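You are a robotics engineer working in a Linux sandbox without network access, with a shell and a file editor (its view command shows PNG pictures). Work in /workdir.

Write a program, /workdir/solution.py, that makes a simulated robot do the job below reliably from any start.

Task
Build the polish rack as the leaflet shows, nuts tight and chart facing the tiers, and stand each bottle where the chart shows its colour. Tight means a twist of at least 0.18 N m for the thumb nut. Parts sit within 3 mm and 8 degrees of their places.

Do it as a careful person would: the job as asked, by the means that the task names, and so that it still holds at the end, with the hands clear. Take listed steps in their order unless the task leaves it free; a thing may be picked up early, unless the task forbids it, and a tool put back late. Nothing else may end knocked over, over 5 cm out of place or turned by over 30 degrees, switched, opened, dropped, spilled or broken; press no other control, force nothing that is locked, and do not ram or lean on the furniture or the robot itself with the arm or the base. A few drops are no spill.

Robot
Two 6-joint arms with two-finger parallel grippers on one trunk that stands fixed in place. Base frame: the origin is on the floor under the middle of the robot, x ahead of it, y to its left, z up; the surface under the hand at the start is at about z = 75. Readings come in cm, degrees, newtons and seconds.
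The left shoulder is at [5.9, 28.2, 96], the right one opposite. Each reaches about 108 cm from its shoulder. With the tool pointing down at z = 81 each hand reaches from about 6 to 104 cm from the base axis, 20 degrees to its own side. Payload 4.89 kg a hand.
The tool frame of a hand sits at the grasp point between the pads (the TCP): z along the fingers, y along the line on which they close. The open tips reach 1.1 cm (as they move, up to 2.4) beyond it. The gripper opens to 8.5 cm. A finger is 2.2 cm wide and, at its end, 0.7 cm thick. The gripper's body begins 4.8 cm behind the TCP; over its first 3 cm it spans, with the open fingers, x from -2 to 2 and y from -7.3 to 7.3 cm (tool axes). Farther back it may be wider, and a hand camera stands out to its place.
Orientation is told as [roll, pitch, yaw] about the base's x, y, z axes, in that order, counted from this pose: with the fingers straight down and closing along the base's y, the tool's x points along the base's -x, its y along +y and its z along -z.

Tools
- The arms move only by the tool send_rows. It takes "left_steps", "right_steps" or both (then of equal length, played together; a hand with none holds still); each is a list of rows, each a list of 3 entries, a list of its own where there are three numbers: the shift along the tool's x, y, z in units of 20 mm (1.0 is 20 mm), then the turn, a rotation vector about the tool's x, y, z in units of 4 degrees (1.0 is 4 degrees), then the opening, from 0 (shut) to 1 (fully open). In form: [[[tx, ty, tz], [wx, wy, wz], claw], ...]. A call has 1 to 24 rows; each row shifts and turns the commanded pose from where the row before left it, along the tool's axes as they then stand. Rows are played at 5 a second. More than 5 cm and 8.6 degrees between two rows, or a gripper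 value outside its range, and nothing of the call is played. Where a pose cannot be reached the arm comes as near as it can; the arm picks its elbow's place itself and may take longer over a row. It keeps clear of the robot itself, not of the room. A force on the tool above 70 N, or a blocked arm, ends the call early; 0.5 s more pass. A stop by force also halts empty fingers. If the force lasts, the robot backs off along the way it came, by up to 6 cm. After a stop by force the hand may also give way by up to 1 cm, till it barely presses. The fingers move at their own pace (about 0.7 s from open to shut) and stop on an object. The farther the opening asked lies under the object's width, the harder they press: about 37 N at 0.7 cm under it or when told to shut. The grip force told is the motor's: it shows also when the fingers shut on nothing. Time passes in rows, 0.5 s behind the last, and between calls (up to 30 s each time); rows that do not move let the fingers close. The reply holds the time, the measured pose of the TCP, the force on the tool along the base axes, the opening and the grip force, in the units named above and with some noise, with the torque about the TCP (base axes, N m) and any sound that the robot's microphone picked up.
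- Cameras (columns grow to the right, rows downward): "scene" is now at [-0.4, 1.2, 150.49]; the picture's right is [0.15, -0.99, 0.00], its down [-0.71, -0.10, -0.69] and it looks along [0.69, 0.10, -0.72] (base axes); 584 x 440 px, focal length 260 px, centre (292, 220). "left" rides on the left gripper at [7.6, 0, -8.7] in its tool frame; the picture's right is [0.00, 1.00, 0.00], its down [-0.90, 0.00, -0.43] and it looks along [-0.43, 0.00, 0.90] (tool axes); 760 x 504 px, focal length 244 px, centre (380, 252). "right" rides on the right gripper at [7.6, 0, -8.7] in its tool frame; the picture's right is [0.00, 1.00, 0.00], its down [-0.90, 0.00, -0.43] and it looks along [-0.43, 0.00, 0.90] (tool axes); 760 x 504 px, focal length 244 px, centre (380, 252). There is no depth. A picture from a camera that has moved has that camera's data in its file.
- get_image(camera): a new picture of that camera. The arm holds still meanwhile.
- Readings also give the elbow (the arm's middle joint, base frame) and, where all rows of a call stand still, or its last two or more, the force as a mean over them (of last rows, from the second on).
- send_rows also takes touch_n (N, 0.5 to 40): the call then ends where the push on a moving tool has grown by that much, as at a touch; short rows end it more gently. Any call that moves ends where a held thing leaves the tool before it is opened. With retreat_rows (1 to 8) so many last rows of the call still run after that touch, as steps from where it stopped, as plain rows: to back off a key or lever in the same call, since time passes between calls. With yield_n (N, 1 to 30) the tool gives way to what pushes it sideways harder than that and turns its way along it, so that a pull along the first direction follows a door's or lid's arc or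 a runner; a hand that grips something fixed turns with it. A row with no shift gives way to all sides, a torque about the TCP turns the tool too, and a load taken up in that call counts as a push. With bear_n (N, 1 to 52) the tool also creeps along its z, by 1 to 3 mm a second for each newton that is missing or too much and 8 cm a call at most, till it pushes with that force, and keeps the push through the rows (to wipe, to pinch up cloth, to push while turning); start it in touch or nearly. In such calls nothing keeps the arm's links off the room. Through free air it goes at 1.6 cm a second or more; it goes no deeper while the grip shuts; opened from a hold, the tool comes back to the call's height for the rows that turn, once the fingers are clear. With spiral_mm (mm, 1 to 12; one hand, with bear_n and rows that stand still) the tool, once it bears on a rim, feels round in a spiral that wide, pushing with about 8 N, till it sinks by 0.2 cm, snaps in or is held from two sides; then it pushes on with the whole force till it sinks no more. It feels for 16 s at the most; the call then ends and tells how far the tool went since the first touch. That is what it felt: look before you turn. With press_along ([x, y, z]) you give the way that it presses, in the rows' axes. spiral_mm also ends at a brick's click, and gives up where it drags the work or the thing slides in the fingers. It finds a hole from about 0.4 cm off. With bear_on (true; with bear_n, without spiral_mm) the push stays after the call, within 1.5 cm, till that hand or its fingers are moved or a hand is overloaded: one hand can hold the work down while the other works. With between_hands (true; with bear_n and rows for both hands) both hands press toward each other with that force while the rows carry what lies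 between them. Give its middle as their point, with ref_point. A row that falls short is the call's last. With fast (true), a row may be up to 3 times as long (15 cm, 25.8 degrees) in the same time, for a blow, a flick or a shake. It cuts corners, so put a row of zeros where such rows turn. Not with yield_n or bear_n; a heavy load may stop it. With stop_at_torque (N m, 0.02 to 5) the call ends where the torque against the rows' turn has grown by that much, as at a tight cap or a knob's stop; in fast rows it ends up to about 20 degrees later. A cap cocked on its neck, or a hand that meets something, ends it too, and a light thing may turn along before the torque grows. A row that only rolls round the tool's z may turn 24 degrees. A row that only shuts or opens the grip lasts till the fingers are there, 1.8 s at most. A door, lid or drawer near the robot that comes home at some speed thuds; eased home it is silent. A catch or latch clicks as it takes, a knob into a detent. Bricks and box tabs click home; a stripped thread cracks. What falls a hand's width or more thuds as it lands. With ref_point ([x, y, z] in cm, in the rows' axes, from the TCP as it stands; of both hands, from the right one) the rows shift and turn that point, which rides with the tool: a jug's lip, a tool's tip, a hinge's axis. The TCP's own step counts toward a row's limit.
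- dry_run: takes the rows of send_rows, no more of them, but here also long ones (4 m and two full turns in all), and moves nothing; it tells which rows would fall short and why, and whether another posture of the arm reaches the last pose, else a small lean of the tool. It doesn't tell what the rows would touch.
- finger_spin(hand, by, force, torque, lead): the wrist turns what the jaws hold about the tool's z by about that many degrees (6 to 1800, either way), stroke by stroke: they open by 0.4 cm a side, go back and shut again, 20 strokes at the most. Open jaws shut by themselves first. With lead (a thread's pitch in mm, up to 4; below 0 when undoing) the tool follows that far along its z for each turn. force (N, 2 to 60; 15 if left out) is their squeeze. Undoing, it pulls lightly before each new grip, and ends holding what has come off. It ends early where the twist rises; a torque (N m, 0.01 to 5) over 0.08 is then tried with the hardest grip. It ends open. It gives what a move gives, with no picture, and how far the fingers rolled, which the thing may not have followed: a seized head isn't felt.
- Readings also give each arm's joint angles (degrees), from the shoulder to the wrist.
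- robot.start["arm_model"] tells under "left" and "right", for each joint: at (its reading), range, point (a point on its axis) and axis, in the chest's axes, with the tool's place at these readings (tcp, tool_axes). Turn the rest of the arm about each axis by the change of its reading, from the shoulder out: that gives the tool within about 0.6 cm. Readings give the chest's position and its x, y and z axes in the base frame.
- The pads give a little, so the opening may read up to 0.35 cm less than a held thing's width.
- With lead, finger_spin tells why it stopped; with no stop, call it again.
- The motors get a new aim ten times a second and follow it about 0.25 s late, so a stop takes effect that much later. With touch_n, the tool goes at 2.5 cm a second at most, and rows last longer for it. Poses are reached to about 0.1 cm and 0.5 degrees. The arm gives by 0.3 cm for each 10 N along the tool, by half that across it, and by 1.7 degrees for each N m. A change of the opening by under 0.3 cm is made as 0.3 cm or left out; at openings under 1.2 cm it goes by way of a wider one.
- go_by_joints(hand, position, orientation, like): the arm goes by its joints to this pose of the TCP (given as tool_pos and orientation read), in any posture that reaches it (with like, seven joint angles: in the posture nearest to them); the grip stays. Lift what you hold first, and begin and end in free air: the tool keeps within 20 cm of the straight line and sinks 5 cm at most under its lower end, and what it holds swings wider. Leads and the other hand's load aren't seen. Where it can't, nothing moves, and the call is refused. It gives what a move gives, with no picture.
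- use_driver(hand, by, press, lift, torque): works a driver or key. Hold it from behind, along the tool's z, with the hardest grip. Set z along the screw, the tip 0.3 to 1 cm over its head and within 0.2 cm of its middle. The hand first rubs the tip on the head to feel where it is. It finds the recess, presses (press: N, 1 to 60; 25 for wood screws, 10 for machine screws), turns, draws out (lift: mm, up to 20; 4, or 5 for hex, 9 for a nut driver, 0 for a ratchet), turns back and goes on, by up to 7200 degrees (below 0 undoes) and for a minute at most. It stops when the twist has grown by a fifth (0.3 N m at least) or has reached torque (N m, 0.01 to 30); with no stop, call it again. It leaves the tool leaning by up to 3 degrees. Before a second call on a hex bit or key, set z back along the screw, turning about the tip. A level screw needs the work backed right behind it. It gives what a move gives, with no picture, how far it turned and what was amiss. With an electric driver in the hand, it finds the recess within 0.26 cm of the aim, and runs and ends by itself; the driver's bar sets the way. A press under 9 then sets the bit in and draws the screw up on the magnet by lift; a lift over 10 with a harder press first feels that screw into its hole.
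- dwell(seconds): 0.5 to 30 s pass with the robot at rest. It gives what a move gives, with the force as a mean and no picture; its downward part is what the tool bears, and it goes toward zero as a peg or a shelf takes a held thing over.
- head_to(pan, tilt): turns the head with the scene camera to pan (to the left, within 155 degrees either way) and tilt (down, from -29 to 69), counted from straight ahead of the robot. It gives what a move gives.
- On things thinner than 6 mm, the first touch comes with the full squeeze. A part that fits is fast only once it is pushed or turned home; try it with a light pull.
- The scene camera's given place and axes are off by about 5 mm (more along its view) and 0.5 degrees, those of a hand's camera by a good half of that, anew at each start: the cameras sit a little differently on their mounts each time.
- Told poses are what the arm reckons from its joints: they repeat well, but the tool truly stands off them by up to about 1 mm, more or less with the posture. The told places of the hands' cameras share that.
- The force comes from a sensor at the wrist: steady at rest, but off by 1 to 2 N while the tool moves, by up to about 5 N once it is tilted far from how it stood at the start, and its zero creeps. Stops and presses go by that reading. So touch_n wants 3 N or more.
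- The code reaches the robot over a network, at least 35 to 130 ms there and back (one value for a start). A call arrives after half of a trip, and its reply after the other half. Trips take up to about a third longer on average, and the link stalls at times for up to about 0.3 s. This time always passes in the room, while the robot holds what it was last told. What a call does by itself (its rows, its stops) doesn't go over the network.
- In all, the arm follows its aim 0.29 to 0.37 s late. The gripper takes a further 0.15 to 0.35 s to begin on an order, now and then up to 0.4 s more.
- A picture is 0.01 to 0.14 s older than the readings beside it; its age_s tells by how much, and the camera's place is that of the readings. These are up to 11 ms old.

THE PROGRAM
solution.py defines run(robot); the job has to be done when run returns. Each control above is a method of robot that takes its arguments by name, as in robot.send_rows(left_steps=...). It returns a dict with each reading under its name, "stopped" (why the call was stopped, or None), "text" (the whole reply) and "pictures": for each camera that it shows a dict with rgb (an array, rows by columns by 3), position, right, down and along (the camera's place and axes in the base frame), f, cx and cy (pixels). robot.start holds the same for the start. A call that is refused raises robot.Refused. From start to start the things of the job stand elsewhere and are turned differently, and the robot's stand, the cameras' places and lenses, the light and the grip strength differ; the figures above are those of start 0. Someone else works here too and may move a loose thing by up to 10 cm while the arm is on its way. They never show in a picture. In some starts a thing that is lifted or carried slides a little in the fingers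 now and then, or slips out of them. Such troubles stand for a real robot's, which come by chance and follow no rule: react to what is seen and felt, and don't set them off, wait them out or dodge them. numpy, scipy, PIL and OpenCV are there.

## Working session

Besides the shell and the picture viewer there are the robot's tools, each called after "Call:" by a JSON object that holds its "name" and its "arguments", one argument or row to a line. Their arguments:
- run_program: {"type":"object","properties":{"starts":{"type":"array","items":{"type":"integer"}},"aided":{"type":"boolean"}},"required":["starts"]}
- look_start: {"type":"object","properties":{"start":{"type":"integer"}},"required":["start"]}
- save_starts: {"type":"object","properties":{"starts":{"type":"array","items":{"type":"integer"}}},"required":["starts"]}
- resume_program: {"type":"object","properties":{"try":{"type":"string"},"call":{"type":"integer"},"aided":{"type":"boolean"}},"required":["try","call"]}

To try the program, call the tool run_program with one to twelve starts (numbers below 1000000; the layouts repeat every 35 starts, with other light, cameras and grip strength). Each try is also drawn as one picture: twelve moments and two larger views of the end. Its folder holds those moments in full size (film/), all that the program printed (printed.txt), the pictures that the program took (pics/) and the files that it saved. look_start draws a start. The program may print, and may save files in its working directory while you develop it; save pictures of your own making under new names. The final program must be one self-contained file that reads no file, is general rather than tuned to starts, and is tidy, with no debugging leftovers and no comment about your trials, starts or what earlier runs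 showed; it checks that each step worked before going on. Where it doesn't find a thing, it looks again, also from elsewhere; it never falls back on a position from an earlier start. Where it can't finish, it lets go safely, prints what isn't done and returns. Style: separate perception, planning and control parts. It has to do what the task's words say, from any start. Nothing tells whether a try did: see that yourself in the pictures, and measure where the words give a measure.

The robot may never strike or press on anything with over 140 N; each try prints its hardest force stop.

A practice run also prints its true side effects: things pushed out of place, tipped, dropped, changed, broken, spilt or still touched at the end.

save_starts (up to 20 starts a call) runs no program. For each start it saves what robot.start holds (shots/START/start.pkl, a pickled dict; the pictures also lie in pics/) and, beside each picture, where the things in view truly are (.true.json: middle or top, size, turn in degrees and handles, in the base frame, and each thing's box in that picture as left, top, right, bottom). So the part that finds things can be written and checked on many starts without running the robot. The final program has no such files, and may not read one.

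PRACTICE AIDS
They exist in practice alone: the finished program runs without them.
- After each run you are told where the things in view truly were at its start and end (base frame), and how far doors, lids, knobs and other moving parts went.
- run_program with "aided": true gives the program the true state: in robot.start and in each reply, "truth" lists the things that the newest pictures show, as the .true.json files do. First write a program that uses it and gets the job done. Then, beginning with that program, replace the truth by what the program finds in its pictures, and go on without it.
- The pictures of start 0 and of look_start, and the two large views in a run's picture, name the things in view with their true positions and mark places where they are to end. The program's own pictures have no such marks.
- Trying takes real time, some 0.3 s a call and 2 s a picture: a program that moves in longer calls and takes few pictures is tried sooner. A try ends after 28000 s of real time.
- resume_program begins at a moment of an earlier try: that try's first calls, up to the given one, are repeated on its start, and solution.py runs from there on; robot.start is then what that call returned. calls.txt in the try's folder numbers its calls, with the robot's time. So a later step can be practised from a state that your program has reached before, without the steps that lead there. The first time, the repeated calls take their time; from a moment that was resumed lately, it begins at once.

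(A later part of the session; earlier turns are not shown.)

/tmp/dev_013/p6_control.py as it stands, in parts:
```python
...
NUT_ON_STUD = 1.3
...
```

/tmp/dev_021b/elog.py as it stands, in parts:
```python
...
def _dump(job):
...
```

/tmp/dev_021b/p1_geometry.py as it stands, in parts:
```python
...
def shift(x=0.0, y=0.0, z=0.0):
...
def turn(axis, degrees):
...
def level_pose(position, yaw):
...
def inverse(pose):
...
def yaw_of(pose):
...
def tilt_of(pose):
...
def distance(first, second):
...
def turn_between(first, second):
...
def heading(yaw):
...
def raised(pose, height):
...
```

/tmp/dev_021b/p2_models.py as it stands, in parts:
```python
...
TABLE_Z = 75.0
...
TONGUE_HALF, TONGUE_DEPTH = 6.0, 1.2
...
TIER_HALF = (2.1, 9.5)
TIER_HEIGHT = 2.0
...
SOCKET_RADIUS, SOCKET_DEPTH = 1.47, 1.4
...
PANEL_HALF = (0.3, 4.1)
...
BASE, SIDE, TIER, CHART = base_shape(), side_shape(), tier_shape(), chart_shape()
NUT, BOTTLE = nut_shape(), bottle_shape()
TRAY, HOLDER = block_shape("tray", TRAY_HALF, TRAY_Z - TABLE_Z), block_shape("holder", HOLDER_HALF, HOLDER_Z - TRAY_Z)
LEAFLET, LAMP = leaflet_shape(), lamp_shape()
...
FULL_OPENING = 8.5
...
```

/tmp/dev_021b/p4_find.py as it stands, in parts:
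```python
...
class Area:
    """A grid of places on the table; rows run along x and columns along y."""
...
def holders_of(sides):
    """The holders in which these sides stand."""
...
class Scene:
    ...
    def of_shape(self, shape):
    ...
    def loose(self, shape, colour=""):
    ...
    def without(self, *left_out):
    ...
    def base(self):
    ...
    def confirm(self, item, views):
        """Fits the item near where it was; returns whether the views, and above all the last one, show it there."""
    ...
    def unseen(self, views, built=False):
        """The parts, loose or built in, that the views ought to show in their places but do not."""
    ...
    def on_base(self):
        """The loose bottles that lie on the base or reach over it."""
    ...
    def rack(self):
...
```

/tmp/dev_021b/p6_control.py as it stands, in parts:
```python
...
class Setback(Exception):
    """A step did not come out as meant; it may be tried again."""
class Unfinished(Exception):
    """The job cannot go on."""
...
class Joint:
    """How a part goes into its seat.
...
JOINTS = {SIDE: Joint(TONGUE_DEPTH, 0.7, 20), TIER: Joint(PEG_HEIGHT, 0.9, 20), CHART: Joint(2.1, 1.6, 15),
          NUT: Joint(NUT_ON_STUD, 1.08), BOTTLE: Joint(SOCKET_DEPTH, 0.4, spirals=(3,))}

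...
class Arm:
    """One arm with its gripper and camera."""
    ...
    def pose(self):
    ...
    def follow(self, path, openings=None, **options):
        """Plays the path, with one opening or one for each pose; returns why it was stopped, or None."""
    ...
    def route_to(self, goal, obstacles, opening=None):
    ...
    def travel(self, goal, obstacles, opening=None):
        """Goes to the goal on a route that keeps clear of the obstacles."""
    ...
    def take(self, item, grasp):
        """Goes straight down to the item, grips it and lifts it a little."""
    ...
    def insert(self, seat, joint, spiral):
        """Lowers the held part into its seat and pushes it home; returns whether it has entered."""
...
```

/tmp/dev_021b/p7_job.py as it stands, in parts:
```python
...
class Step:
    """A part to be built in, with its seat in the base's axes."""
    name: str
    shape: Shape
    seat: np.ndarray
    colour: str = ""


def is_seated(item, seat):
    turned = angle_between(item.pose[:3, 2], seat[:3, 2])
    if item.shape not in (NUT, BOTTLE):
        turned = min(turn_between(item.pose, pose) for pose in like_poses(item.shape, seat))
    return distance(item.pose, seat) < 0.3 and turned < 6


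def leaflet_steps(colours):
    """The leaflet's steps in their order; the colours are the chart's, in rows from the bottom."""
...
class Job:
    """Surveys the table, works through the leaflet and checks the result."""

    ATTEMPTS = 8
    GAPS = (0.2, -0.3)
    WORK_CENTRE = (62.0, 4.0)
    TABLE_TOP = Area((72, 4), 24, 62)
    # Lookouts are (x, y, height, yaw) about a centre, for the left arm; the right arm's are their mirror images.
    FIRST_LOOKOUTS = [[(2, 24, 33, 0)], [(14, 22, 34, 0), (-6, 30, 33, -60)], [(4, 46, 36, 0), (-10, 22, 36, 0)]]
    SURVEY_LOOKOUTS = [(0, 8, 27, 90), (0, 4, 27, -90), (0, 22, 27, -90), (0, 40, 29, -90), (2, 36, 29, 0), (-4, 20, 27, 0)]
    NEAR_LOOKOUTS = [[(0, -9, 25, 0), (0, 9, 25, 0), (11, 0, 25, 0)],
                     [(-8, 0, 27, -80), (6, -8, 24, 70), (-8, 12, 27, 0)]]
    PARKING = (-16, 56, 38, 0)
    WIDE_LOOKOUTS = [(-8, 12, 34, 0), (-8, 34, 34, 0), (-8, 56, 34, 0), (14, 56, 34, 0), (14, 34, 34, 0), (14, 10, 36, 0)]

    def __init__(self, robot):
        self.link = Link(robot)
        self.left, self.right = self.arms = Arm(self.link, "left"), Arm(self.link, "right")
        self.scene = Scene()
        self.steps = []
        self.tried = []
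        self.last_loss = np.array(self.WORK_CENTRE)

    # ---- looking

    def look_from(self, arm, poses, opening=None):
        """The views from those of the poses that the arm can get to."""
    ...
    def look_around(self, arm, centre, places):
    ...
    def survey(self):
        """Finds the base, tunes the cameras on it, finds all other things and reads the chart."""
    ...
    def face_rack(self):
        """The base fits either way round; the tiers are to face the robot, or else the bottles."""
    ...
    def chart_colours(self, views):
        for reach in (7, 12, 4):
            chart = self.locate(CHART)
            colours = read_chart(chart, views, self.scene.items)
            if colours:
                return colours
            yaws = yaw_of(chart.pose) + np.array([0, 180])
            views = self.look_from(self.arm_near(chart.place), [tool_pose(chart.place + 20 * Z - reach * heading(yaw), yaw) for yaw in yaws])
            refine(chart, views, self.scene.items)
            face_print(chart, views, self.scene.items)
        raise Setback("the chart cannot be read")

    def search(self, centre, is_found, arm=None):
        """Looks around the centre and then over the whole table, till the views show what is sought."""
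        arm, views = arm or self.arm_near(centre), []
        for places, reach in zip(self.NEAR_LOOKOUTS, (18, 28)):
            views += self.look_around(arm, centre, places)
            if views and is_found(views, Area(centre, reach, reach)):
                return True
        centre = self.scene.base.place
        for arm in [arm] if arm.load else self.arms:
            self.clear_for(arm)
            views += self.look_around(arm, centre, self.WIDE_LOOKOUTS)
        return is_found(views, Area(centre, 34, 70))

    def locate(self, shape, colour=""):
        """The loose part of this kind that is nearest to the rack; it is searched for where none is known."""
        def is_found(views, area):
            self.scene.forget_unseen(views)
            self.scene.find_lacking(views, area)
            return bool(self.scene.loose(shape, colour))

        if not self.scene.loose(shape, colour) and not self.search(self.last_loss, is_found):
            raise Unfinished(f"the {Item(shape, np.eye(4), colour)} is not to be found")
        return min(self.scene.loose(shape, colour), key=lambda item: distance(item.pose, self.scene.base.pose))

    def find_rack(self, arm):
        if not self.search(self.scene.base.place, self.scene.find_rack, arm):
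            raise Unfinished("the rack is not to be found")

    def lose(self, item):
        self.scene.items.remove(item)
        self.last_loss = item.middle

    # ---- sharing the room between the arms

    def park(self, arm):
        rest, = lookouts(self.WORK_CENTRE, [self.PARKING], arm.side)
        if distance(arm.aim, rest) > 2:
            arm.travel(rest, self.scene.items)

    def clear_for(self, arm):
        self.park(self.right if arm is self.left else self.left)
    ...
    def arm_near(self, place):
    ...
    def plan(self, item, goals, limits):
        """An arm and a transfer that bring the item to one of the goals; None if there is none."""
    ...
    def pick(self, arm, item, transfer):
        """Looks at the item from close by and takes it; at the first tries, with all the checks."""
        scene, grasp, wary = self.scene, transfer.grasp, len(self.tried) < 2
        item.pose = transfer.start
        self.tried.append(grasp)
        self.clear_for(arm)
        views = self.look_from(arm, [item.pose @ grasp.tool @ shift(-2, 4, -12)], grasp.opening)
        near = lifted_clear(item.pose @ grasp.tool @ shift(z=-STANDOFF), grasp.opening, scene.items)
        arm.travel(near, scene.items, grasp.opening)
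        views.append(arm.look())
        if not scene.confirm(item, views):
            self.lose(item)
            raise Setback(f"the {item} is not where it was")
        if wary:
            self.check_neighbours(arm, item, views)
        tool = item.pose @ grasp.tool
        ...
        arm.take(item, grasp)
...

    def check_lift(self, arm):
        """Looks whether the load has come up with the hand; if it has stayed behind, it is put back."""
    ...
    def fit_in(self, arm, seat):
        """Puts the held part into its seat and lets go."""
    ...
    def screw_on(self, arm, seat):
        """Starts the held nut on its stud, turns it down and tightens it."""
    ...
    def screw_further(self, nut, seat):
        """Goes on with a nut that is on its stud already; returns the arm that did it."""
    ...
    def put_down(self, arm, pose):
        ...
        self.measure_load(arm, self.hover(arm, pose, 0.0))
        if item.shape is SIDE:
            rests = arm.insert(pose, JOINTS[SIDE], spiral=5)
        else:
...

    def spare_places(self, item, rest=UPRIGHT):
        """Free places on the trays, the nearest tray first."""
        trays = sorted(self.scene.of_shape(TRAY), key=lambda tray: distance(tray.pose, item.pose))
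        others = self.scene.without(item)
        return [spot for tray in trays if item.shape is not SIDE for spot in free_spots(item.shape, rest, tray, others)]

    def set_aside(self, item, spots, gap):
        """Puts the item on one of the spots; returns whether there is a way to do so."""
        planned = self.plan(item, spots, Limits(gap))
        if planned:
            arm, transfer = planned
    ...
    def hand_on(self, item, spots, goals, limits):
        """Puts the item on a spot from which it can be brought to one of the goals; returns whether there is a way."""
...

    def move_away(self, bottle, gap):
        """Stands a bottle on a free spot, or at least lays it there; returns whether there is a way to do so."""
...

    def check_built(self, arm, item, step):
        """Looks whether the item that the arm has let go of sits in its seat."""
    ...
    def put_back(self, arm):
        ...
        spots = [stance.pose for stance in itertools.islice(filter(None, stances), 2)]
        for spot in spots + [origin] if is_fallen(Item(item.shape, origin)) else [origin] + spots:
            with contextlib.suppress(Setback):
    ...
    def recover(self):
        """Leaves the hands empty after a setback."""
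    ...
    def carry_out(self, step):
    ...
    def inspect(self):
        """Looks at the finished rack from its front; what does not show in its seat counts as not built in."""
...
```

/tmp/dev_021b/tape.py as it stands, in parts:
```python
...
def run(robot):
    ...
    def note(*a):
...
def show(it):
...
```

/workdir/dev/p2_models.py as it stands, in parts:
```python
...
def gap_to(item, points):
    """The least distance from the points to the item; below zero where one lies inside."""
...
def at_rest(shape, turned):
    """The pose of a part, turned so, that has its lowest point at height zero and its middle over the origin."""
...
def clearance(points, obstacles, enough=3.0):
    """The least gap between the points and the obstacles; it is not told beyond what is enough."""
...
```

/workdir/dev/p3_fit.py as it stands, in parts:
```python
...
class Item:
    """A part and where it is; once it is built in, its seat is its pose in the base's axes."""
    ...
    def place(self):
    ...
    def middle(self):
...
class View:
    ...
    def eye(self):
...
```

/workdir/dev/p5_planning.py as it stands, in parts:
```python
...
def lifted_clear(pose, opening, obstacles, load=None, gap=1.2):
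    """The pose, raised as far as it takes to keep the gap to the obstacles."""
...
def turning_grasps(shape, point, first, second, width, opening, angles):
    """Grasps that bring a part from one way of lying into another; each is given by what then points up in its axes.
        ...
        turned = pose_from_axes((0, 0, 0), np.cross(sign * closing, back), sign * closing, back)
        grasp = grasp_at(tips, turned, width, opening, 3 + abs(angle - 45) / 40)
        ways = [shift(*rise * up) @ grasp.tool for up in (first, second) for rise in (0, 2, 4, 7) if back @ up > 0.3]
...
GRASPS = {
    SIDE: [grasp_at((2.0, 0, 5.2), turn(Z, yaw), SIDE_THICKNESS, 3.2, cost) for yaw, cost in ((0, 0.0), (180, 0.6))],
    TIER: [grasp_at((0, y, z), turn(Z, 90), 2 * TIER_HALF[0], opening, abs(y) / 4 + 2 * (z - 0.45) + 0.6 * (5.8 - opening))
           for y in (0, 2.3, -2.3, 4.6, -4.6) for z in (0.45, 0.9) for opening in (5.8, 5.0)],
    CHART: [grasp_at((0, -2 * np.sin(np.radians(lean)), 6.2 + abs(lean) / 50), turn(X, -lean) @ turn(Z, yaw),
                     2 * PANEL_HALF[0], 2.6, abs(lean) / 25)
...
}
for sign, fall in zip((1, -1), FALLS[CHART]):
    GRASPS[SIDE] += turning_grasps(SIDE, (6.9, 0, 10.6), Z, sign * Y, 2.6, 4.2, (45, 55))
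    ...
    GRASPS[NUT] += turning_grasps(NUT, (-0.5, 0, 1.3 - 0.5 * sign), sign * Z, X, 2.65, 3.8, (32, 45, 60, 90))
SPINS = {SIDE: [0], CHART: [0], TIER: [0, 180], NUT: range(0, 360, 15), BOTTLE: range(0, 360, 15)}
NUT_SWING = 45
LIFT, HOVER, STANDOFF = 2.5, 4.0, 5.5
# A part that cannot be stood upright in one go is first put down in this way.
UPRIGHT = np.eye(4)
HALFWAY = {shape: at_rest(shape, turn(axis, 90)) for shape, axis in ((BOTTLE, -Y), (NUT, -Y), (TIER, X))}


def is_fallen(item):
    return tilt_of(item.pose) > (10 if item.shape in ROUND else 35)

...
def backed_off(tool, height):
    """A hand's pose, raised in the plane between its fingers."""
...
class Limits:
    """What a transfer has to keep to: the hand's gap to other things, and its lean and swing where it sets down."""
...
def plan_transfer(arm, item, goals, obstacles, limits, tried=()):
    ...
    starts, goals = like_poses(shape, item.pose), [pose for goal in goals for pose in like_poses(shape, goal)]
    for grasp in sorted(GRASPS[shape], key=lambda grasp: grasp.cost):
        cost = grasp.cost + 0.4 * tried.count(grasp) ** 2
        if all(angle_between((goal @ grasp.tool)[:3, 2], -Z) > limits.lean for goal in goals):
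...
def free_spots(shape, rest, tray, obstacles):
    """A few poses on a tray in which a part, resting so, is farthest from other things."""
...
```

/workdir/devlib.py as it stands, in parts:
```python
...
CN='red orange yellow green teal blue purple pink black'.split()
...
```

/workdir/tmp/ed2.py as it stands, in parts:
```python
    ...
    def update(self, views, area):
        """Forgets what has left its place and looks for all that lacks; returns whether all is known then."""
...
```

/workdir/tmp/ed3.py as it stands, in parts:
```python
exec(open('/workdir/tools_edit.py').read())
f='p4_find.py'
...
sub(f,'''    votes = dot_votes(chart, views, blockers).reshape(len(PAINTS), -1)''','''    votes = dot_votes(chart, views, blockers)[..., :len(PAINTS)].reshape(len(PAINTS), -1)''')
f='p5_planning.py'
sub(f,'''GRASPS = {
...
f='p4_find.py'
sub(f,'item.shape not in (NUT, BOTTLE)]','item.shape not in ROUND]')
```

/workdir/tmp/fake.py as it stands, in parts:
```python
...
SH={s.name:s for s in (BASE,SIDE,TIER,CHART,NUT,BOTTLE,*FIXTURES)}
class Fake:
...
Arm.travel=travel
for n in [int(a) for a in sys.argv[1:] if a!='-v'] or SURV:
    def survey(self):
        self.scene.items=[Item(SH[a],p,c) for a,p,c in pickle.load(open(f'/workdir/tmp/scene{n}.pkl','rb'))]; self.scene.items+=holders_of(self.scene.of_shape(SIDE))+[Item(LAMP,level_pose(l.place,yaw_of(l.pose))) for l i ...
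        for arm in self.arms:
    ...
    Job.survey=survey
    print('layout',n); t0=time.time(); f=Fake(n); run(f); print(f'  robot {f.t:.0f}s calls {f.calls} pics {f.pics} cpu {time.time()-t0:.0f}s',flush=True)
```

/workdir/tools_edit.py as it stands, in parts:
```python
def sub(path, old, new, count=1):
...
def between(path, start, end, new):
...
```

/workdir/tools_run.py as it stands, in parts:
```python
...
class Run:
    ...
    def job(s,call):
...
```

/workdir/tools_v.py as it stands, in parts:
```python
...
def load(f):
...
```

```bash
cd /workdir && cat > tmp/ed4.py <<'E'
exec(open('/workdir/tools_edit.py').read())
f='p6_control.py'
sub(f,'''BOTTLE: Joint(SOCKET_DEPTH, 0.4, spirals=(3,))}''','''BOTTLE: Joint(SOCKET_DEPTH, 0.4, spirals=(3,)), HOLDER: Joint(TONGUE_DEPTH, 0.7)}''')
f='p7_job.py'
sub(f,'''    """A part to be built in, with its seat in the base's axes."""
    name: str
    shape: Shape
    seat: np.ndarray
    colour: str = ""
''','''    """A part to be built in, with its seat in the base's axes."""
    name: str
    shape: Shape
    seat: np.ndarray
    colour: str = ""
    is_pushed_home: bool = False
''')
sub(f,'item.shape not in (NUT, BOTTLE)','item.shape not in ROUND')
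sub(f,'ATTEMPTS = 8','ATTEMPTS = 12')
sub(f,'''    PARKING = (-16''','''    OVERLOOK_Z = TABLE_Z + 22
    PARKING = (-16''')
sub(f,'''        self.last_loss = np.array(self.WORK_CENTRE)
''','''        self.last_loss = np.array(self.WORK_CENTRE)
        self.is_stock_known = False
''')
between(f,'    def search(self','    # ---- sharing','''    def search(self, centre, is_found, arm=None):
        """Looks around the centre and then over the whole table, till the views show what is sought."""
        views = [view for each in self.arms if each.aim[2, 3] < self.OVERLOOK_Z - 1
                 for view in self.look_from(each, [raised(each.aim, self.OVERLOOK_Z - each.aim[2, 3])])]
        arm = arm or self.arm_near(centre)
        for places in self.NEAR_LOOKOUTS:
            views += self.look_around(arm, centre, places)
            if views and is_found(views, Area(centre, 16, 16)):
                return True
        if views and is_found(views, Area(centre, 28, 28)):
            return True
        centre = self.scene.base.place
        for arm in [arm] if arm.load else self.arms:
            self.clear_for(arm)
            views += self.look_around(arm, centre, self.WIDE_LOOKOUTS)
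        return is_found(views, Area(centre, 34, 70))

    def take_stock(self):
        """Finds whatever has been lost, so that no hand runs into it."""
        if not self.is_stock_known and not self.scene.is_complete:
            self.search(self.last_loss, self.scene.update)
        self.is_stock_known = True

    def locate(self, shape, colour=""):
        """The loose parts of a kind: first any on the base, then those that lie on top of others or near the rack."""
        def is_found(views, area):
            scene.update(views, area)
            return bool(scene.loose(shape, colour))

        def rank(item):
            return distance(item.pose, scene.base.pose) - 10 * item.middle[2] - 1000 * (item in scene.on_base())

        scene = self.scene
        if not scene.loose(shape, colour) and not self.search(self.last_loss, is_found):
            raise Unfinished(f"the {Item(shape, np.eye(4), colour)} is not to be found")
        return sorted(scene.loose(shape, colour), key=rank)

    def find_rack(self, arm):
        if not self.search(self.scene.base.place, self.scene.find_rack, arm):
            raise Unfinished("the rack is not to be found")

    def lose(self, item):
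        self.scene.items.remove(item)
        self.last_loss = item.middle
        self.is_stock_known = False

''')
sub(f,'chart = self.locate(CHART)','chart, = self.locate(CHART)')
between(f,'''        if not scene.confirm(item, views):
            self.lose(item)
            raise Setback(f"the {item} is not where it was")''','    def check_lift','''        if not scene.confirm(item, views) or turn_between(item.pose, transfer.start) > 25:
            self.lose(item)
            raise Setback(f"the {item} is not where it was")
        if wary:
            self.check_neighbours(item, views)
        tool = item.pose @ grasp.tool
        arm.travel(backed_off(tool, arm.aim[2, 3] - tool[2, 3]), scene.items)
        try:
            arm.take(item, grasp)
        except Setback:
            if not arm.load:
                self.lose(item)
            raise
        if wary:
            self.check_lift(arm)

    def check_neighbours(self, item, views):
        """Makes sure that the things near the item are in their places."""
        moved = [other for other in self.scene.unseen(views) if distance(other.pose, item.pose) < 20]
        for other in moved:
            self.lose(other)
        if moved:
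            raise Setback(f"the {moved[0]} is not where it was")

''')
sub(f,'''        if item.shape is SIDE:
            rests = arm.insert(pose, JOINTS[SIDE], spiral=5)''','''        if item.shape is SIDE and tilt_of(pose) < 10:
            rests = arm.insert(pose, JOINTS[HOLDER], spiral=5)''')
between(f,'    def spare_places(','    def set_aside','''    def spare_places(self, item, rest=UPRIGHT):
        """Free places on the trays, the nearest tray first; for a side, the free holders."""
        scene, others = self.scene, self.scene.without(item)
        if item.shape is SIDE:
            return [holder.pose @ turn(Z, yaw) for holder in scene.of_shape(HOLDER) for yaw in (0, 180)
                    if all(distance(holder.pose, other.pose) > 2 for other in others if other.shape is SIDE)]
        trays = sorted(scene.of_shape(TRAY), key=lambda tray: distance(tray.pose, item.pose))
        return [spot for tray in trays for spot in free_spots(item.shape, rest, tray, others)]

''')
between(f,'    def move_away(','    def check_built','''    def turn_halfway(self, item, spots, gap):
        """Puts a fallen part down so that it can then be stood on one of the spots; returns whether there is a way."""
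        return (item.shape in HALFWAY and tilt_of(item.pose) > 30
                and self.hand_on(item, self.spare_places(item, HALFWAY[item.shape]), spots, Limits(gap)))

    def move_away(self, item, gap):
        """Stands a part on a free spot, or gets it halfway there; returns whether there is a way to do so."""
        spots = self.spare_places(item)
        return (self.set_aside(item, [spot for spot in spots if distance(spot, item.pose) > 4], gap)
                or self.turn_halfway(item, spots, gap))

    def make_room(self, item, gap):
        """Moves a bottle or a fallen part that crowds the item; returns whether there is one that can be moved."""
        gaps = {other: gap_to(other, item.points) for other in self.scene.without(item, *self.scene.built)
                if other.shape is BOTTLE or other.shape in FALLS and is_fallen(other)}
        return any(self.move_away(other, gap) for other in sorted(gaps, key=gaps.get) if gaps[other] < 5)

    def prepare(self, item, goal, limits):
        """Does something toward an item that cannot be brought to its goal as it lies; returns whether there is a way."""
        spots = self.spare_places(item)
        return (self.hand_on(item, spots, [goal], limits) or self.turn_halfway(item, spots, limits.gap)
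                or self.make_room(item, limits.gap))

    def build_in(self, arm, item, transfer, step):
        """Takes the item and builds it in."""
        seat = inverse(self.scene.base.pose) @ transfer.goal
        self.pick(arm, item, transfer)
        if step.shape is NUT:
            self.screw_on(arm, seat)
        else:
            self.fit_in(arm, seat)
            step.is_pushed_home = True
        self.check_built(arm, item, step)

    def attempt(self, step):
        """One go at a step; it may end with no more than having made room or having stood the part up."""
        self.take_stock()
        scene, items = self.scene, self.locate(step.shape, step.colour)
        goal = scene.base.pose @ step.seat
        for item in items:
            if step.shape is NUT and distance(item.pose, goal) < NUT_ON_STUD - 0.3:
                return self.check_built(self.screw_further(item, step.seat), item, step)
            if is_seated(item, goal) and (step.is_pushed_home or step.shape is BOTTLE):
                return scene.build_in(item, step.seat)
        if any(self.move_away(other, gap) for other in scene.on_base() if other is not items[0] for gap in self.GAPS):
            return None
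        for gap, item in itertools.product(self.GAPS, items):
            limits = Limits(gap, lean=40 if step.shape is CHART else 30, swing=NUT_SWING * (step.shape is NUT))
            planned = not is_fallen(item) and self.plan(item, [goal], limits)
            if planned:
                return self.build_in(planned[0], item, planned[1], step)
            if self.prepare(item, goal, limits):
                return None
        self.lose(items[0])
        raise Setback(f"there is no way to take the {items[0]}")

''')
sub(f,'''        for spot in spots + [origin] if is_fallen(Item(item.shape, origin)) else [origin] + spots:''','''        for spot in spots + [origin] if tilt_of(origin) > 3 else [origin] + spots:''')
E
python3 tmp/ed4.py && sed -i "s/_wrap(Scene, 'find_lacking'.*/_wrap(Scene, 'update', before=lambda s, v, a: (setattr(s, 'had', list(s.items)), None)[1], after=lambda r, s, *a, **k: f'{r} lacking {[(h.name, s.lacking(h)) for h in (TIER, CHART, SIDE, BOTTLE, NUT) if s.lacking(h)]} new {[show(i) for i in s.items if i not in s.had]}')/" dev/elog.py && ./build.sh && tmp/fk.sh 0 1 3 11 17 22 29 32
```

```text
2608 solution.py

L0 |OK | 762s 15s
L3 | r:orange 78>0@49,16 l45 | l:tier 0>0@56,27 l45 | r:purple 93>90@58,-38 l0 | r:purple 90>0@50,-17 l60 |OK | 861s 24s
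L17 | r:orange 79>0@57,-40 l25 |OK | 795s 18s
L29 | r:teal 49>0@56,-12 l45 | r:yellow 48>0@57,-12 l45 | r:orange 92>90@58,-13 l0 | r:orange 90>0@57,-12 l60 |OK | 855s 27s
L1 | r:purple 76>0@57,21 l45 | r:blue 93>90@65,-32 l0 | r:blue 90>0@69,-17 l45 | r:yellow 55>0@64,-12 l45 |OK | 869s 24s
L11 | r:purple 90>90@63,-38 l0 | r:purple 90>0@58,-18 l60 | r:blue 91>90@63,-38 l15 | r:blue 90>0@58,-18 l60 | l:orange 88>0@61,-18 l60 |OK | 878s 27s
L22 | r:nut 0>0@60,-21 l0 | r:purple 90>0@59,-21 l60 | r:orange 90>0@62,-10 l60 |OK | 845s 27s
L32 | l:black 93>0@65,-38 l60 | r:teal 60>0@68,-20 l60 |OK | 814s 25s
```

```bash
cd /workdir && python3 tmp/fake.py 3 -v | cut -c1-170 | head -24; python3 tmp/fake.py 22 -v | cut -c1-170 | grep nut
```

```text
layout 3
  orange bottle tilt 78 ASIDE right c=1.6 w=2.8 ['yaw 88 lean 33 gap 0.9', 'yaw 32 lean 45 gap 2.0'] 1.2s
  r:orange bottle 78>0@49,16 l45
  side tilt 0 left c=0.0 w=1.2 ['yaw 2 lean 0 gap 0.5', 'yaw 91 lean 0 gap 2.0'] 0.1s
  side tilt 0 left c=0.0 w=1.2 ['yaw 2 lean 0 gap 2.0', 'yaw 91 lean 0 gap 2.0'] 0.1s
  tier tilt 0 left c=0.6 w=4.2 ['yaw -12 lean 0 gap 1.9', 'yaw 1 lean 0 gap 2.0'] 0.2s
  tier tilt 0 left c=0.0 w=4.2 ['yaw 2 lean 0 gap 1.6', 'yaw 1 lean 0 gap 1.9'] 0.1s
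  tier NO PLAN gap Limits(gap=0.2, lean=30, swing=0) goals 1 0.1s
  tier tilt 0 ASIDE left c=3.0 w=4.2 ['yaw 7 lean 45 gap 0.4', 'yaw 2 lean 45 gap 2.0'] 0.2s
  tier tilt 0 left c=3.0 w=4.2 ['yaw 7 lean 45 gap 0.4', 'yaw 2 lean 45 gap 2.0'] 0.1s
  l:tier 0>0@56,27 l45
  tier tilt 0 left c=0.0 w=4.2 ['yaw 2 lean 0 gap 2.0', 'yaw 1 lean 0 gap 1.9'] 0.1s
  chart tilt 0 right c=0.0 w=0.6 ['yaw -0 lean 0 gap 2.0', 'yaw -179 lean 0 gap 2.0'] 0.2s
  nut tilt 0 right c=0.0 w=2.6 ['yaw 30 lean 0 gap 1.7', 'yaw 1 lean 0 gap 1.1'] 0.8s
  nut tilt 0 right c=0.0 w=2.6 ['yaw 0 lean 0 gap 2.0', 'yaw 1 lean 0 gap 1.1'] 0.8s
  black bottle tilt 0 right c=0.1 w=1.6 ['yaw -0 lean 0 gap 2.0', 'yaw -89 lean 0 gap 1.3'] 0.7s
  pink bottle tilt 0 right c=0.0 w=1.6 ['yaw 0 lean 12 gap 2.0', 'yaw 91 lean 12 gap 0.9'] 1.0s
  purple bottle NO PLAN gap Limits(gap=0.2, lean=68.0, swing=0) goals 8 0.5s
  purple bottle tilt 93 ASIDE right c=1.5 w=1.6 ['yaw 1 lean 3 gap 2.0', 'yaw 0 lean 0 gap 2.0'] 0.4s
  purple bottle tilt 93 right c=1.5 w=1.6 ['yaw 1 lean 3 gap 2.0', 'yaw 0 lean 0 gap 2.0'] 0.3s
  r:purple bottle 93>90@58,-38 l0
  purple bottle tilt 90 ASIDE right c=2.0 w=2.8 ['yaw 0 lean 30 gap 1.7', 'yaw -75 lean 60 gap 2.0'] 1.4s
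  purple bottle tilt 90 right c=1.6 w=1.6 ['yaw 4 lean 33 gap 0.2', 'yaw 30 lean 60 gap 2.0'] 0.6s
  r:purple bottle 90>0@50,-17 l60
  nut tilt 0 right c=0.0 w=2.6 ['yaw 30 lean 0 gap 1.9', 'yaw 7 lean 0 gap 1.1'] 0.8s
  nut NO PLAN gap Limits(gap=0.2, lean=30, swing=45) goals 1 1.0s
  nut tilt 0 ASIDE right c=0.0 w=2.6 ['yaw -0 lean 0 gap 2.0', 'yaw 4 lean 0 gap 2.0'] 0.1s
  nut tilt 0 right c=0.0 w=2.6 ['yaw -0 lean 0 gap 2.0', 'yaw 4 lean 0 gap 2.0'] 0.1s
  r:nut 0>0@60,-21 l0
  nut tilt 0 left c=0.0 w=2.6 ['yaw 4 lean 0 gap 2.0', 'yaw 7 lean 0 gap 1.1'] 1.5s
```

```bash
cd /workdir && cat > tmp/ed5.py <<'E'
exec(open('/workdir/tools_edit.py').read())
f='p5_planning.py'
between(f,'for sign, fall in zip((1, -1), FALLS[CHART]):','SPINS = {SIDE','''TURNING_GRASPS = {
    SIDE: [grasp for up in (Y, -Y) for point, width, opening in (((6.9, 0, 10.6), 2.6, 4.2), ((4.6, 0, 6.4), 7.2, 8.4))
           for grasp in turning_grasps(SIDE, point, Z, up, width, opening, (45, 55, 62))],
    TIER: [grasp for up, width in ((Z, 2 * TIER_HALF[0]), (X, TIER_HEIGHT)) for sign in (1, -1)
           for grasp in turning_grasps(TIER, (0, 5, 1), sign * up, Y, width, width + 1.5, (30, 45))],
    CHART: [grasp for fall in FALLS[CHART]
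            for grasp in turning_grasps(CHART, (0, 0, 4.5), Z, fall[2, :3], 2 * PANEL_HALF[1], FULL_OPENING, (45, 62))],
    NUT: [grasp for up, z in ((Z, 0.8), (-Z, 1.8))
          for grasp in turning_grasps(NUT, (-0.5, 0, z), up, X, 2.65, 3.8, (32, 45, 60, 90))],
    BOTTLE: [],
}
''')
sub(f,'3 + abs(angle - 45) / 40','abs(angle - 45) / 40')
sub(f,'''    for grasp in sorted(GRASPS[shape], key=lambda grasp: grasp.cost):
''','''    turns_over = is_fallen(item) or any(is_fallen(Item(shape, goal)) for goal in goals)
    for grasp in sorted(GRASPS[shape] + TURNING_GRASPS[shape] * turns_over, key=lambda grasp: grasp.cost):
''')
E
python3 tmp/ed5.py
cat > tmp/fake2.py <<'E'
# fake drops: fake2.py shape seeds...
import sys
args=sys.argv[1:]; sys.argv=sys.argv[:1]+[a for a in args if a=='-v']
src=open('/workdir/tmp/fake.py').read(); exec(src[:src.index("for n in [int(a)")])
shape=SH[args[0]]
class Done(Exception): pass
for seed in [int(a) for a in args[1:] if a!='-v']:
    n=seed%35; rng=np.random.default_rng(seed)
    def work(self):
        S=self.scene; S.items=[Item(SH[a],p,c) for a,p,c in pickle.load(open(f'/workdir/tmp/scene{n}.pkl','rb'))]; S.items+=holders_of(S.of_shape(SIDE))+[Item(LAMP,level_pose(l.place,yaw_of(l.pose))) for l in S.of_shape(LEAFLET) if not S.of_shape(LAMP)]
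        self.face_rack(); self.steps=leaflet_steps([CN[:3],CN[3:6],CN[6:]]); S.items=[i for i in S.items if i not in S.on_base()]; self.is_stock_known=True
        mine=[s for s in self.steps if s.shape is shape]; step=mine[rng.integers(len(mine))]
        for s in self.steps[:self.steps.index(step)]: S.build_in(self.locate(s.shape,s.colour)[0],s.seat)
        it=self.locate(shape)[0]; a,b=it.middle,S.base.place
        k=rng.integers(2)
        for _ in range(3000):
            xy=(a+max(0,rng.uniform(-.3,1))*(b-a)+rng.normal(0,4,3))[:2]
            for z in (75,75.9,76.6,77.9):
                it.pose=level_pose((*xy,z),rng.uniform(0,360))@at_rest(shape,FALLS[shape][k]); P=it.points; o=S.without(it)
                if clearance(P+0.1*Z,o)>0 and all(gap_to(it,x.points-.1*Z)>0 for x in o) and (z==75 or clearance(np.array([[*xy,z-.1]]),o)<0): break
            else: continue
            break
        print(f'S{seed} {step.name} fall{k} @{xy.round().tolist()} z{z} y{yaw_of(it.pose@inverse(FALLS[shape][k])):.0f}')
        for s in mine[mine.index(step):]: self.carry_out(s)
        self.steps=[step]
    Job.work=work; Job.search=lambda *a,**k:False
    t0=time.time(); f=Fake(n); run(f); print(f'  {time.time()-t0:.0f}s',flush=True)
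E
cat > tmp/fk2.sh <<'E'
#!/bin/bash
cd /workdir; sh=$1; shift; A=(); B=(); i=0; for n in "$@"; do if (( i++ % 2 )); then B+=($n); else A+=($n); fi; done
timeout 560 python3 tmp/fake2.py $sh ${A[@]} > tmp/a.txt 2>&1 & 
timeout 560 python3 tmp/fake2.py $sh ${B[@]} > tmp/b.txt 2>&1; wait
cat tmp/a.txt tmp/b.txt | grep -v '^Not done' | sed 's/The rack is built and all bottles stand in their places./OK/; s/lean /l/g; s/yaw /y/g; s/gap /g/g; s/ bottle//; s/\.0\b//g; s/there is no way to take/NOWAY/; s/Stopped.*/STOP/' | tr -d "'" | cut -c1-160 | awk '{printf "%s%s", (/^S[0-9]/ ? "\n" : " |"), $0}' | sed 's/  */ /g'
E
chmod +x tmp/fk2.sh; tmp/fk2.sh side $(seq 0 15); tmp/fk2.sh nut $(seq 0 15)
```

```text
S0 left side fall1 @[61, 14] z76.6 y63 | l:side 90>0@67,53 l45 |OK | 1s
S2 left side fall0 @[64, 21] z77.9 y36 | l:side 90>0@64,46 l45 |OK | 1s
S4 left side fall1 @[76, 35] z77.9 y-46 | l:side 90>0@69,48 l62 |OK | 1s
S6 right side fall1 @[66, 12] z76.6 y75 | l:side 90>0@65,47 l45 |OK | 1s
S8 left side fall0 @[73, 25] z77.9 y160 | l:side 90>0@74,42 l45 |OK | 1s
S10 left side fall1 @[62, 26] z77.9 y-174 | l:side 90>0@66,47 l45 |OK | 1s
S12 left side fall0 @[69, 36] z77.9 y-72 | l:side 90>0@72,52 l45 |OK | 1s
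S14 right side fall1 @[52, 24] z77.9 y-119 | l:side 90>0@57,47 l45 |OK | 1s
S1 right side fall1 @[61, 3] z76.6 y147 | r:side 90>0@63,42 l55 |OK | 2s
S3 left side fall0 @[58, 19] z77.9 y-39 |left side: NOWAY the side |STOP | 0s
S5 left side fall1 @[59, 38] z77.9 y161 | l:side 90>0@64,46 l45 |OK | 1s
S7 left side fall1 @[65, 1] z76.6 y-165 | l:side 90>0@66,42 l45 |OK | 1s
S9 right side fall1 @[56, 1] z76.6 y-142 | l:side 90>0@57,38 l45 |OK | 1s
S11 right side fall0 @[68, 23] z77.9 y-19 | l:side 90>0@64,38 l45 |OK | 1s
S13 left side fall1 @[55, 28] z77.9 y144 | l:side 90>0@53,47 l45 |OK | 1s
S15 left side fall1 @[52, 25] z76.6 y-40 | l:side 90>0@49,53 l45 |OK | 1s
S0 right nut fall1 @[55, -23] z75.9 y-142 | r:nut 180>90@64,31 l45 | l:nut 90>0@63,29 l45 |OK | 19s
S2 right nut fall0 @[61, -37] z75.9 y68 | r:nut 90>0@68,-31 l60 |OK | 5s
S4 right nut fall1 @[78, -15] z75 y136 | r:black 0>0@61,-36 l0 | r:nut 180>90@66,26 l58 | l:nut 90>0@62,23 l45 |OK | 16s
S6 left nut fall1 @[57, -21] z75.9 y-115 | r:nut 180>90@61,28 l45 | l:nut 90>0@61,28 l45 |OK | 17s
S8 right nut fall0 @[73, -20] z75.9 y134 | r:blue 0>0@64,-41 l0 | r:nut 90>90@77,-33 l0 | r:nut 90>0@79,-39 l60 |OK | 14s
S10 right nut fall1 @[68, -25] z75.9 y-112 | r:nut 180>90@61,-26 l45 | r:nut 90>0@60,-26 l45 |OK | 6s
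S12 right nut fall0 @[72, 10] z76.6 y41 |right nut: NOWAY the nut |STOP | 4s
S14 left nut fall1 @[56, -25] z75.9 y-86 | r:red 0>0@58,-19 l0 | r:nut 180>90@60,29 l45 | l:nut 90>0@60,29 l45 |OK | 16s
S1 left nut fall1 @[57, -27] z75.9 y109 | r:nut 180>90@57,-32 l30 | r:nut 90>0@57,-33 l45 |OK | 8s
S3 right nut fall0 @[60, -38] z75.9 y172 | r:nut 90>0@49,-17 l45 |OK | 5s
S5 right nut fall1 @[60, -15] z75.9 y-43 | r:blue 0>0@56,28 l0 | r:green 0>0@54,-22 l0 | r:purple 0>0@62,-29 l0 | l:nut 180>90@66,28 l45 | l:nut 90>0@67,26 l60 |OK | 32s
S7 right nut fall1 @[51, -24] z75 y-175 | r:nut 180>90@63,-38 l45 | r:nut 90>0@62,-38 l45 |OK | 10s
S9 left nut fall1 @[48, -29] z75.9 y-50 | l:nut 180>90@63,19 l58 | l:nut 90>0@64,18 l45 |OK | 21s
S11 left nut fall0 @[64, -19] z75.9 y-161 | r:nut 90>90@67,-38 l15 | r:nut 90>0@66,-38 l45 |OK | 9s
S13 right nut fall1 @[58, -1] z76.6 y1 |right nut: NOWAY the nut |STOP | 6s
S15 right nut fall1 @[61, 3] z75 y-118 | r:teal 0>0@56,-23 l0 | nut tilt 180 ASIDE right c=0.3 w=2.6 [y92 l32 g0.2, y-90 l58 g2] 1.2s | nut tilt 180 right c=0.3 w=2.6 [y92 l32 g0.2, y-90 l58 g2] 0.8s | r:nut 180>90@47,-25 l58 | r:nut 90>0@47,-25 l60 |OK | 18s
```

```bash
cd /workdir && tmp/fk2.sh chart $(seq 0 15); tmp/fk2.sh tier $(seq 0 15)
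```

```text
S0 chart fall1 @[64, -28] z75.9 y-142 | r:red 0>0@54,-31 l0 | r:pink 0>0@66,-10 l0 | r:red 0>0@69,-17 l0 | r:red 0>0@54,-31 l0 | r:red 0>0@69,-17 l0 | r:red 0>0@54,-31 l0 | r:red 0>0@69,-17 l0 | r:red 0>0@54,-31 l0 | r:red 0>0@69,-17 l0 | r:red 0>0@54,-31 l0 | r:red 0>0@69,-17 l0 | r:red 0>0@54,-31 l0 |STOP | 9s
S2 chart fall1 @[63, -38] z75.9 y-39 | r:red 0>0@59,-12 l0 | r:chart 96>0@68,-34 l45 |OK | 2s
S4 chart fall1 @[63, -19] z75.9 y-171 | r:yellow 0>0@61,-36 l12 | r:blue 0>0@64,-12 l12 | r:orange 0>0@62,23 l12 | r:teal 0>0@59,-12 l12 | r:teal 0>0@71,23 l12 | r:red 0>0@59,-12 l12 | r:red 0>0@69,-36 l0 | r:blue 0>0@69,-25 l0 | r:blue 0>0@61,-12 l0 | r:blue 0>0@69,-25 l0 | r:blue 0>0@61,-12 l0 | r:blue 0>0@69,-25 l0 |STOP | 12s
S6 chart fall0 @[59, -30] z75.9 y75 | r:chart 96>0@61,33 l62 |OK | 3s
S8 chart fall1 @[71, -40] z75.9 y-141 | r:red 0>0@76,-32 l0 | r:chart 96>0@70,-41 l62 |OK | 3s
S10 chart fall1 @[63, -30] z75.9 y-112 | r:red 0>0@62,29 l12 | r:chart 96>0@65,-31 l62 |OK | 4s
S12 chart fall1 @[63, -32] z75.9 y-77 | r:chart 96>0@66,-30 l62 |OK | 1s
S14 chart fall0 @[61, -30] z75.9 y103 | r:green 0>0@66,-16 l0 | r:red 0>0@69,-28 l0 | r:chart 96>0@56,33 l45 |OK | 4s
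S1 chart fall0 @[57, -30] z77.9 y-0 | r:green 0>0@69,-12 l0 | r:red 0>0@62,23 l0 | r:chart 96>0@60,-36 l45 |OK | 3s
S3 chart fall1 @[58, -43] z75.9 y172 | r:green 0>0@49,-17 l0 | r:red 0>0@50,-28 l0 |chart: NOWAY the chart |STOP | 2s
S5 chart fall1 @[61, -19] z77.9 y-112 | l:chart 96>0@62,28 l62 |OK | 2s
S7 chart fall1 @[57, -16] z75.9 y-139 | r:green 0>0@66,16 l0 | r:blue 0>0@59,21 l0 | r:purple 0>0@65,-41 l0 | l:chart 96>0@62,-23 l62 |OK | 5s
S9 chart fall0 @[55, -43] z75.9 y-121 | r:chart 96>0@55,-41 l45 |OK | 2s
S11 chart fall0 @[56, -43] z75.9 y88 | r:chart 96>0@62,24 l62 |OK | 3s
S13 chart fall1 @[49, -34] z75.9 y13 | l:chart 96>0@53,24 l62 |OK | 2s
S15 chart fall1 @[49, -23] z75.9 y-153 | l:chart 96>0@50,34 l62 |OK | 2s
S0 top tier fall1 @[67, 34] z75.9 y-119 | l:tier 180>90@63,28 l45 | l:tier 90>0@64,31 l45 |OK | 3s
S2 top tier fall0 @[63, 24] z75.9 y68 | l:tier 90>90@60,23 l45 | l:tier 90>0@63,25 l45 |OK | 3s
S4 top tier fall1 @[74, 29] z75.9 y-71 | l:tier 180>90@61,23 l45 | l:tier 90>0@66,26 l45 |OK | 3s
S6 middle tier fall1 @[63, 33] z75.9 y-87 | l:tier 180>90@61,27 l45 | l:tier 90>0@64,29 l45 |OK | 3s
S8 top tier fall0 @[77, 21] z75.9 y-67 | l:tier 90>90@67,18 l45 | l:tier 90>0@73,21 l45 |OK | 3s
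S10 top tier fall1 @[63, 34] z75.9 y-177 | l:tier 180>90@62,28 l45 | l:tier 90>0@63,31 l45 |OK | 3s
S12 middle tier fall0 @[69, 33] z75.9 y49 | l:tier 90>90@65,28 l60 | l:tier 90>0@68,30 l45 |OK | 3s
S14 bottom tier fall1 @[59, 11] z76.6 y-78 | l:tier 180>90@66,25 l60 | l:tier 90>0@58,26 l30 |OK | 4s
S1 middle tier fall1 @[65, 24] z75.9 y-62 | l:tier 180>90@62,22 l45 | l:tier 90>0@62,24 l45 |OK | 3s
S3 top tier fall0 @[59, 31] z75.9 y-94 | l:tier 90>90@61,17 l60 | l:tier 90>0@56,19 l45 |OK | 3s
S5 top tier fall1 @[59, 31] z75.9 y54 | l:tier 180>90@67,25 l60 | l:tier 90>0@65,28 l45 |OK | 4s
S7 top tier fall1 @[66, 23] z75.9 y-178 | l:tier 180>90@66,15 l45 | l:tier 90>0@65,19 l45 |OK | 3s
S9 middle tier fall1 @[52, 21] z75.9 y45 | r:tier 180>90@64,17 l45 | l:tier 90>0@58,20 l45 |OK | 4s
S11 bottom tier fall0 @[61, 5] z76.6 y100 | l:tier 90>90@55,17 l45 | l:tier 90>0@64,18 l45 |OK | 4s
S13 top tier fall1 @[52, 29] z75.9 y-7 | l:tier 180>90@59,23 l45 | l:tier 90>0@53,26 l45 |OK | 3s
S15 top tier fall1 @[43, 41] z75.9 y152 | l:tier 180>90@56,33 l45 | l:tier 90>0@50,35 l45 |OK | 3s
```

```bash
cd /workdir && cat > tmp/ed6.py <<'E'
exec(open('/workdir/tools_edit.py').read())
f='p5_planning.py'
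sub(f,'FULL_OPENING, (45, 62))','FULL_OPENING, (45, 62, 90))')
between(f,'# A part that cannot be stood','def is_fallen(','''UPRIGHT = np.eye(4)
# A part that cannot be stood upright in one go is first put down in one of these turns.
HALFWAY = {BOTTLE: [turn(Y, -90)], NUT: [turn(Y, -90)], TIER: [turn(X, 90)], CHART: FALLS[CHART], SIDE: []}


''')
f='p7_job.py'
between(f,'''        return (item.shape in HALFWAY and''','    def prepare(','''        halfway = [spot for turned in HALFWAY[item.shape] for spot in self.spare_places(item, at_rest(item.shape, turned))]
        return tilt_of(item.pose) > 30 and self.hand_on(item, halfway, spots, Limits(gap))

    def move_away(self, item, gap, away_from):
        """Stands a part on a free spot clear of another, or gets it halfway there; returns whether there is a way."""
        spots = [spot for spot in self.spare_places(item) if gap_to(away_from, Item(item.shape, spot).points) > 5]
        return self.set_aside(item, spots, gap) or self.turn_halfway(item, spots, gap)

    def make_room(self, item, gap):
        """Moves a bottle or a fallen part that crowds the item; returns whether there is one that can be moved."""
        gaps = {other: gap_to(other, item.points) for other in self.scene.without(item, *self.scene.built)
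                if other.shape is BOTTLE or other.shape in FALLS and is_fallen(other)}
        return any(self.move_away(other, gap, item) for other in sorted(gaps, key=gaps.get) if gaps[other] < 5)

''')
sub(f,'''        if any(self.move_away(other, gap) for other in scene.on_base() if other is not items[0] for gap in self.GAPS):
''','''        in_the_way = [other for other in scene.on_base() if other is not items[0]]
        if any(self.move_away(other, gap, scene.base) for other in in_the_way for gap in self.GAPS):
''')
E
python3 tmp/ed6.py;  tmp/fk2.sh chart 0 4 3 7 16 17 18 19 20 21 22 23; tmp/fk.sh 1 3 17 29
```

```text
S0 chart fall1 @[64, -28] z75.9 y-142 | r:red 0>0@66,-10 l0 | r:pink 0>0@57,30 l0 | r:green 0>0@66,29 l12 | chart tilt 96 ASIDE right c=0.4 w=8.2 [y-142 l34 g-0.2, y-90 l62 g2] 0.2s | chart tilt 96 right c=0.4 w=8.2 [y-142 l34 g-0.2, y-90 l62 g2] 0.1s | r:chart 96>0@63,-17 l62 |OK | 10s
S3 chart fall1 @[58, -43] z75.9 y172 | r:green 0>0@49,-17 l0 | r:red 0>0@50,-28 l0 | chart tilt 96 ASIDE right c=1.1 w=8.2 [y-8 l5 g-0.3, y2 l5 g2] 0.2s | chart tilt 96 right c=1.1 w=8.2 [y-8 l5 g-0.3, y92 l5 g2] 0.2s | r:chart 96>96@56,17 l5 | l:chart 96>0@56,18 l45 |OK | 6s
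S16 chart fall1 @[65, -32] z75.9 y-102 | r:chart 96>96@63,-25 l5 | r:chart 96>0@65,-31 l62 |OK | 4s
S18 chart fall1 @[66, -35] z75.9 y124 | r:chart 96>96@67,29 l5 | l:chart 96>0@67,24 l45 |OK | 5s
S20 chart fall1 @[50, -26] z75.9 y-162 | l:chart 96>0@55,33 l62 |OK | 2s
S22 chart fall1 @[62, -36] z75.9 y-53 | l:chart 96>0@58,-17 l62 |OK | 2s
S4 chart fall1 @[63, -19] z75.9 y-171 | r:yellow 0>0@61,-36 l12 | r:blue 0>0@62,23 l12 | r:orange 0>0@71,23 l12 | r:teal 0>0@59,32 l12 | r:red 0>0@69,-36 l0 | r:chart 96>96@66,-18 l5 | r:chart 96>0@58,-18 l45 |OK | 12s
S7 chart fall1 @[57, -16] z75.9 y-139 | r:green 0>0@66,16 l0 | r:blue 0>0@59,21 l0 | r:purple 0>0@65,-41 l0 | l:chart 96>0@62,-23 l62 |OK | 7s
S17 chart fall1 @[61, -47] z75.9 y-133 | r:chart 96>0@60,-46 l62 |OK | 2s
S19 chart fall1 @[59, -44] z75.9 y157 | r:green 0>0@61,-25 l0 | r:purple 0>0@63,13 l0 | chart tilt 96 ASIDE right c=0.4 w=8.2 [y-23 l34 g-0.3, y92 l62 g-0] 0.1s | chart tilt 96 right c=0.4 w=8.2 [y-23 l34 g-0.3, y92 l62 g-0] 0.1s | r:chart 96>0@65,-45 l62 |OK | 6s
S21 chart fall0 @[62, -43] z75.9 y-159 | r:chart 96>0@60,-41 l45 |OK | 2s
S23 chart fall0 @[60, -36] z77.9 y-24 | r:chart 96>0@57,26 l62 |OK | 3s
L1 | r:purple 76>0@57,21 l45 | r:blue 93>90@65,-32 l0 | r:blue 90>0@69,-17 l45 | r:yellow 55>0@64,-12 l45 |OK | 869s 25s
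L17 | r:orange 79>0@54,-22 l45 |OK | 794s 17s
L3 | r:orange 78>0@49,16 l45 | tier tilt 0 left c=1.5 w=4.2 [y7 l0 g0.1, y1 l0 g2.0] 0.3s | r:purple 93>90@58,-38 l0 | r:purple 90>0@50,-17 l60 |OK | 843s 26s
L29 | r:teal 49>0@56,-12 l45 | r:yellow 48>0@57,-12 l45 | r:orange 92>90@58,-13 l0 | r:orange 90>0@57,-12 l60 |OK | 855s 27s
```

```bash
cd /workdir && cat > dev/e11.py <<'E'


# ---- development only: parts are let go in mid-carry to practise the recovery
class _Enough(Exception): pass
_drops = {}
_travel = Arm.travel
def _dropping_travel(self, goal, obstacles, opening=None):
    plan = self.load and _drops.pop('now', None)
    if not plan:
        return _travel(self, goal, obstacles, opening)
    share, axis, angle = plan
    route = self.route_to(goal, obstacles, opening)
    path = (route.up + route.onward)
    path = path[:max(2, int(share * len(path)))]
    load, width = self.load, self.opening
    if angle:
        self.follow(path)
        part = self.aim @ load.hold
        about = shift(*load.item.middle) @ turn(part[:3, :3] @ axis, angle) @ shift(*-load.item.middle)
        pose = lifted_clear(about @ self.aim, 8.0, obstacles, self.load_points, gap=2.0)
        if self.route_to(pose, obstacles): _travel(self, pose, obstacles)
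        path = [self.aim] * 3
    self.load = None
    self.follow(path + [path[-1]] * 3, [self.asked_opening] * (len(path) - 2) + [min(width + 1.7, 8.5)] * 5)
    self.load = load
    load.item.pose = self.pose @ load.hold
    note('DROPPED', show(load.item), plan)
    raise Setback(f'the {load.item} has been dropped')
Arm.travel = _dropping_travel
_pick = Job.pick
def _armed_pick(self, arm, item, transfer):
    _pick(self, arm, item, transfer)
    if _drops.get('shape') is item.shape and 'next' in _drops and not is_fallen(item):
        _drops['now'] = _drops.pop('next')
Job.pick = _armed_pick
def _nut_trial(job, rng):
    scene = job.scene
    _drops.update(shape=NUT, next=(1.0, heading(rng.uniform(0, 360)), rng.uniform(25, 60)))
    nut = scene.loose(NUT)[rng.integers(2)]
    for k in range(7):
        try:
            note('===== nut trial'); _dump(job)
            job.take_stock()
            if 'next' in _drops:
                arm, transfer = job.plan(nut, [nut.pose], Limits())
                job.pick(arm, nut, transfer)
                arm.travel(raised(arm.aim, rng.uniform(6, 14)), scene.without(nut))
            fallen = [n for n in scene.loose(NUT) if is_fallen(n)]
            if not fallen: return
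            spots = job.spare_places(fallen[0])
            if not (job.set_aside(fallen[0], spots, 0.2) or job.turn_halfway(fallen[0], spots, 0.2) or job.make_room(fallen[0], 0.2)): return note('NOWAY')
            if not is_fallen(fallen[0]): job.lose(fallen[0])
        except Setback as e:
            print('nut trial', e); job.recover()
def _work(job):
    job.survey(); _dump(job)
    rng = np.random.default_rng(int(abs(job.scene.base.place[1]) * 1000))
    _nut_trial(job, rng)
    steps = [s for s in job.steps if s.shape is not NUT][:9]
    chosen = {steps[rng.integers(2)]: (rng.uniform(0.3, 0.9), X, 0),
              steps[2 + rng.integers(3)]: (rng.uniform(0.2, 0.6), Y, rng.choice([-1, 1]) * 62) if rng.random() < 0.5 else (rng.uniform(0.4, 1), X, 0),
              steps[5]: (rng.uniform(0.3, 0.9), Y, rng.choice([0, 25, -25])),
              steps[7]: (rng.uniform(0.5, 1), X, 0)}
    for step in steps:
        if step in chosen: _drops.update(shape=step.shape, next=chosen[step])
        job.carry_out(step)
    job.inspect()
    job.steps = steps
Job.work = _work
E
./build.sh dev/elog.py dev/e11.py; timeout 550 python3 tmp/s1.py 021_start141 021_start142 021_start151 021_start169 020_start122 2>&1 | tail
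```

```text
2781 solution.py
start141 L1 45s 24 [] [2, 2, 1, 1] ['purple bottle e=0.17 90/75'] True
start142 L2 43s 24 [] [2, 2, 1, 1] [] True
start151 L11 44s 24 [] [2, 2, 1, 1] [] True
start169 L29 46s 24 [] [2, 2, 1, 1] [] True
start122 L17 47s 24 [] [2, 2, 1, 1] [] True
```

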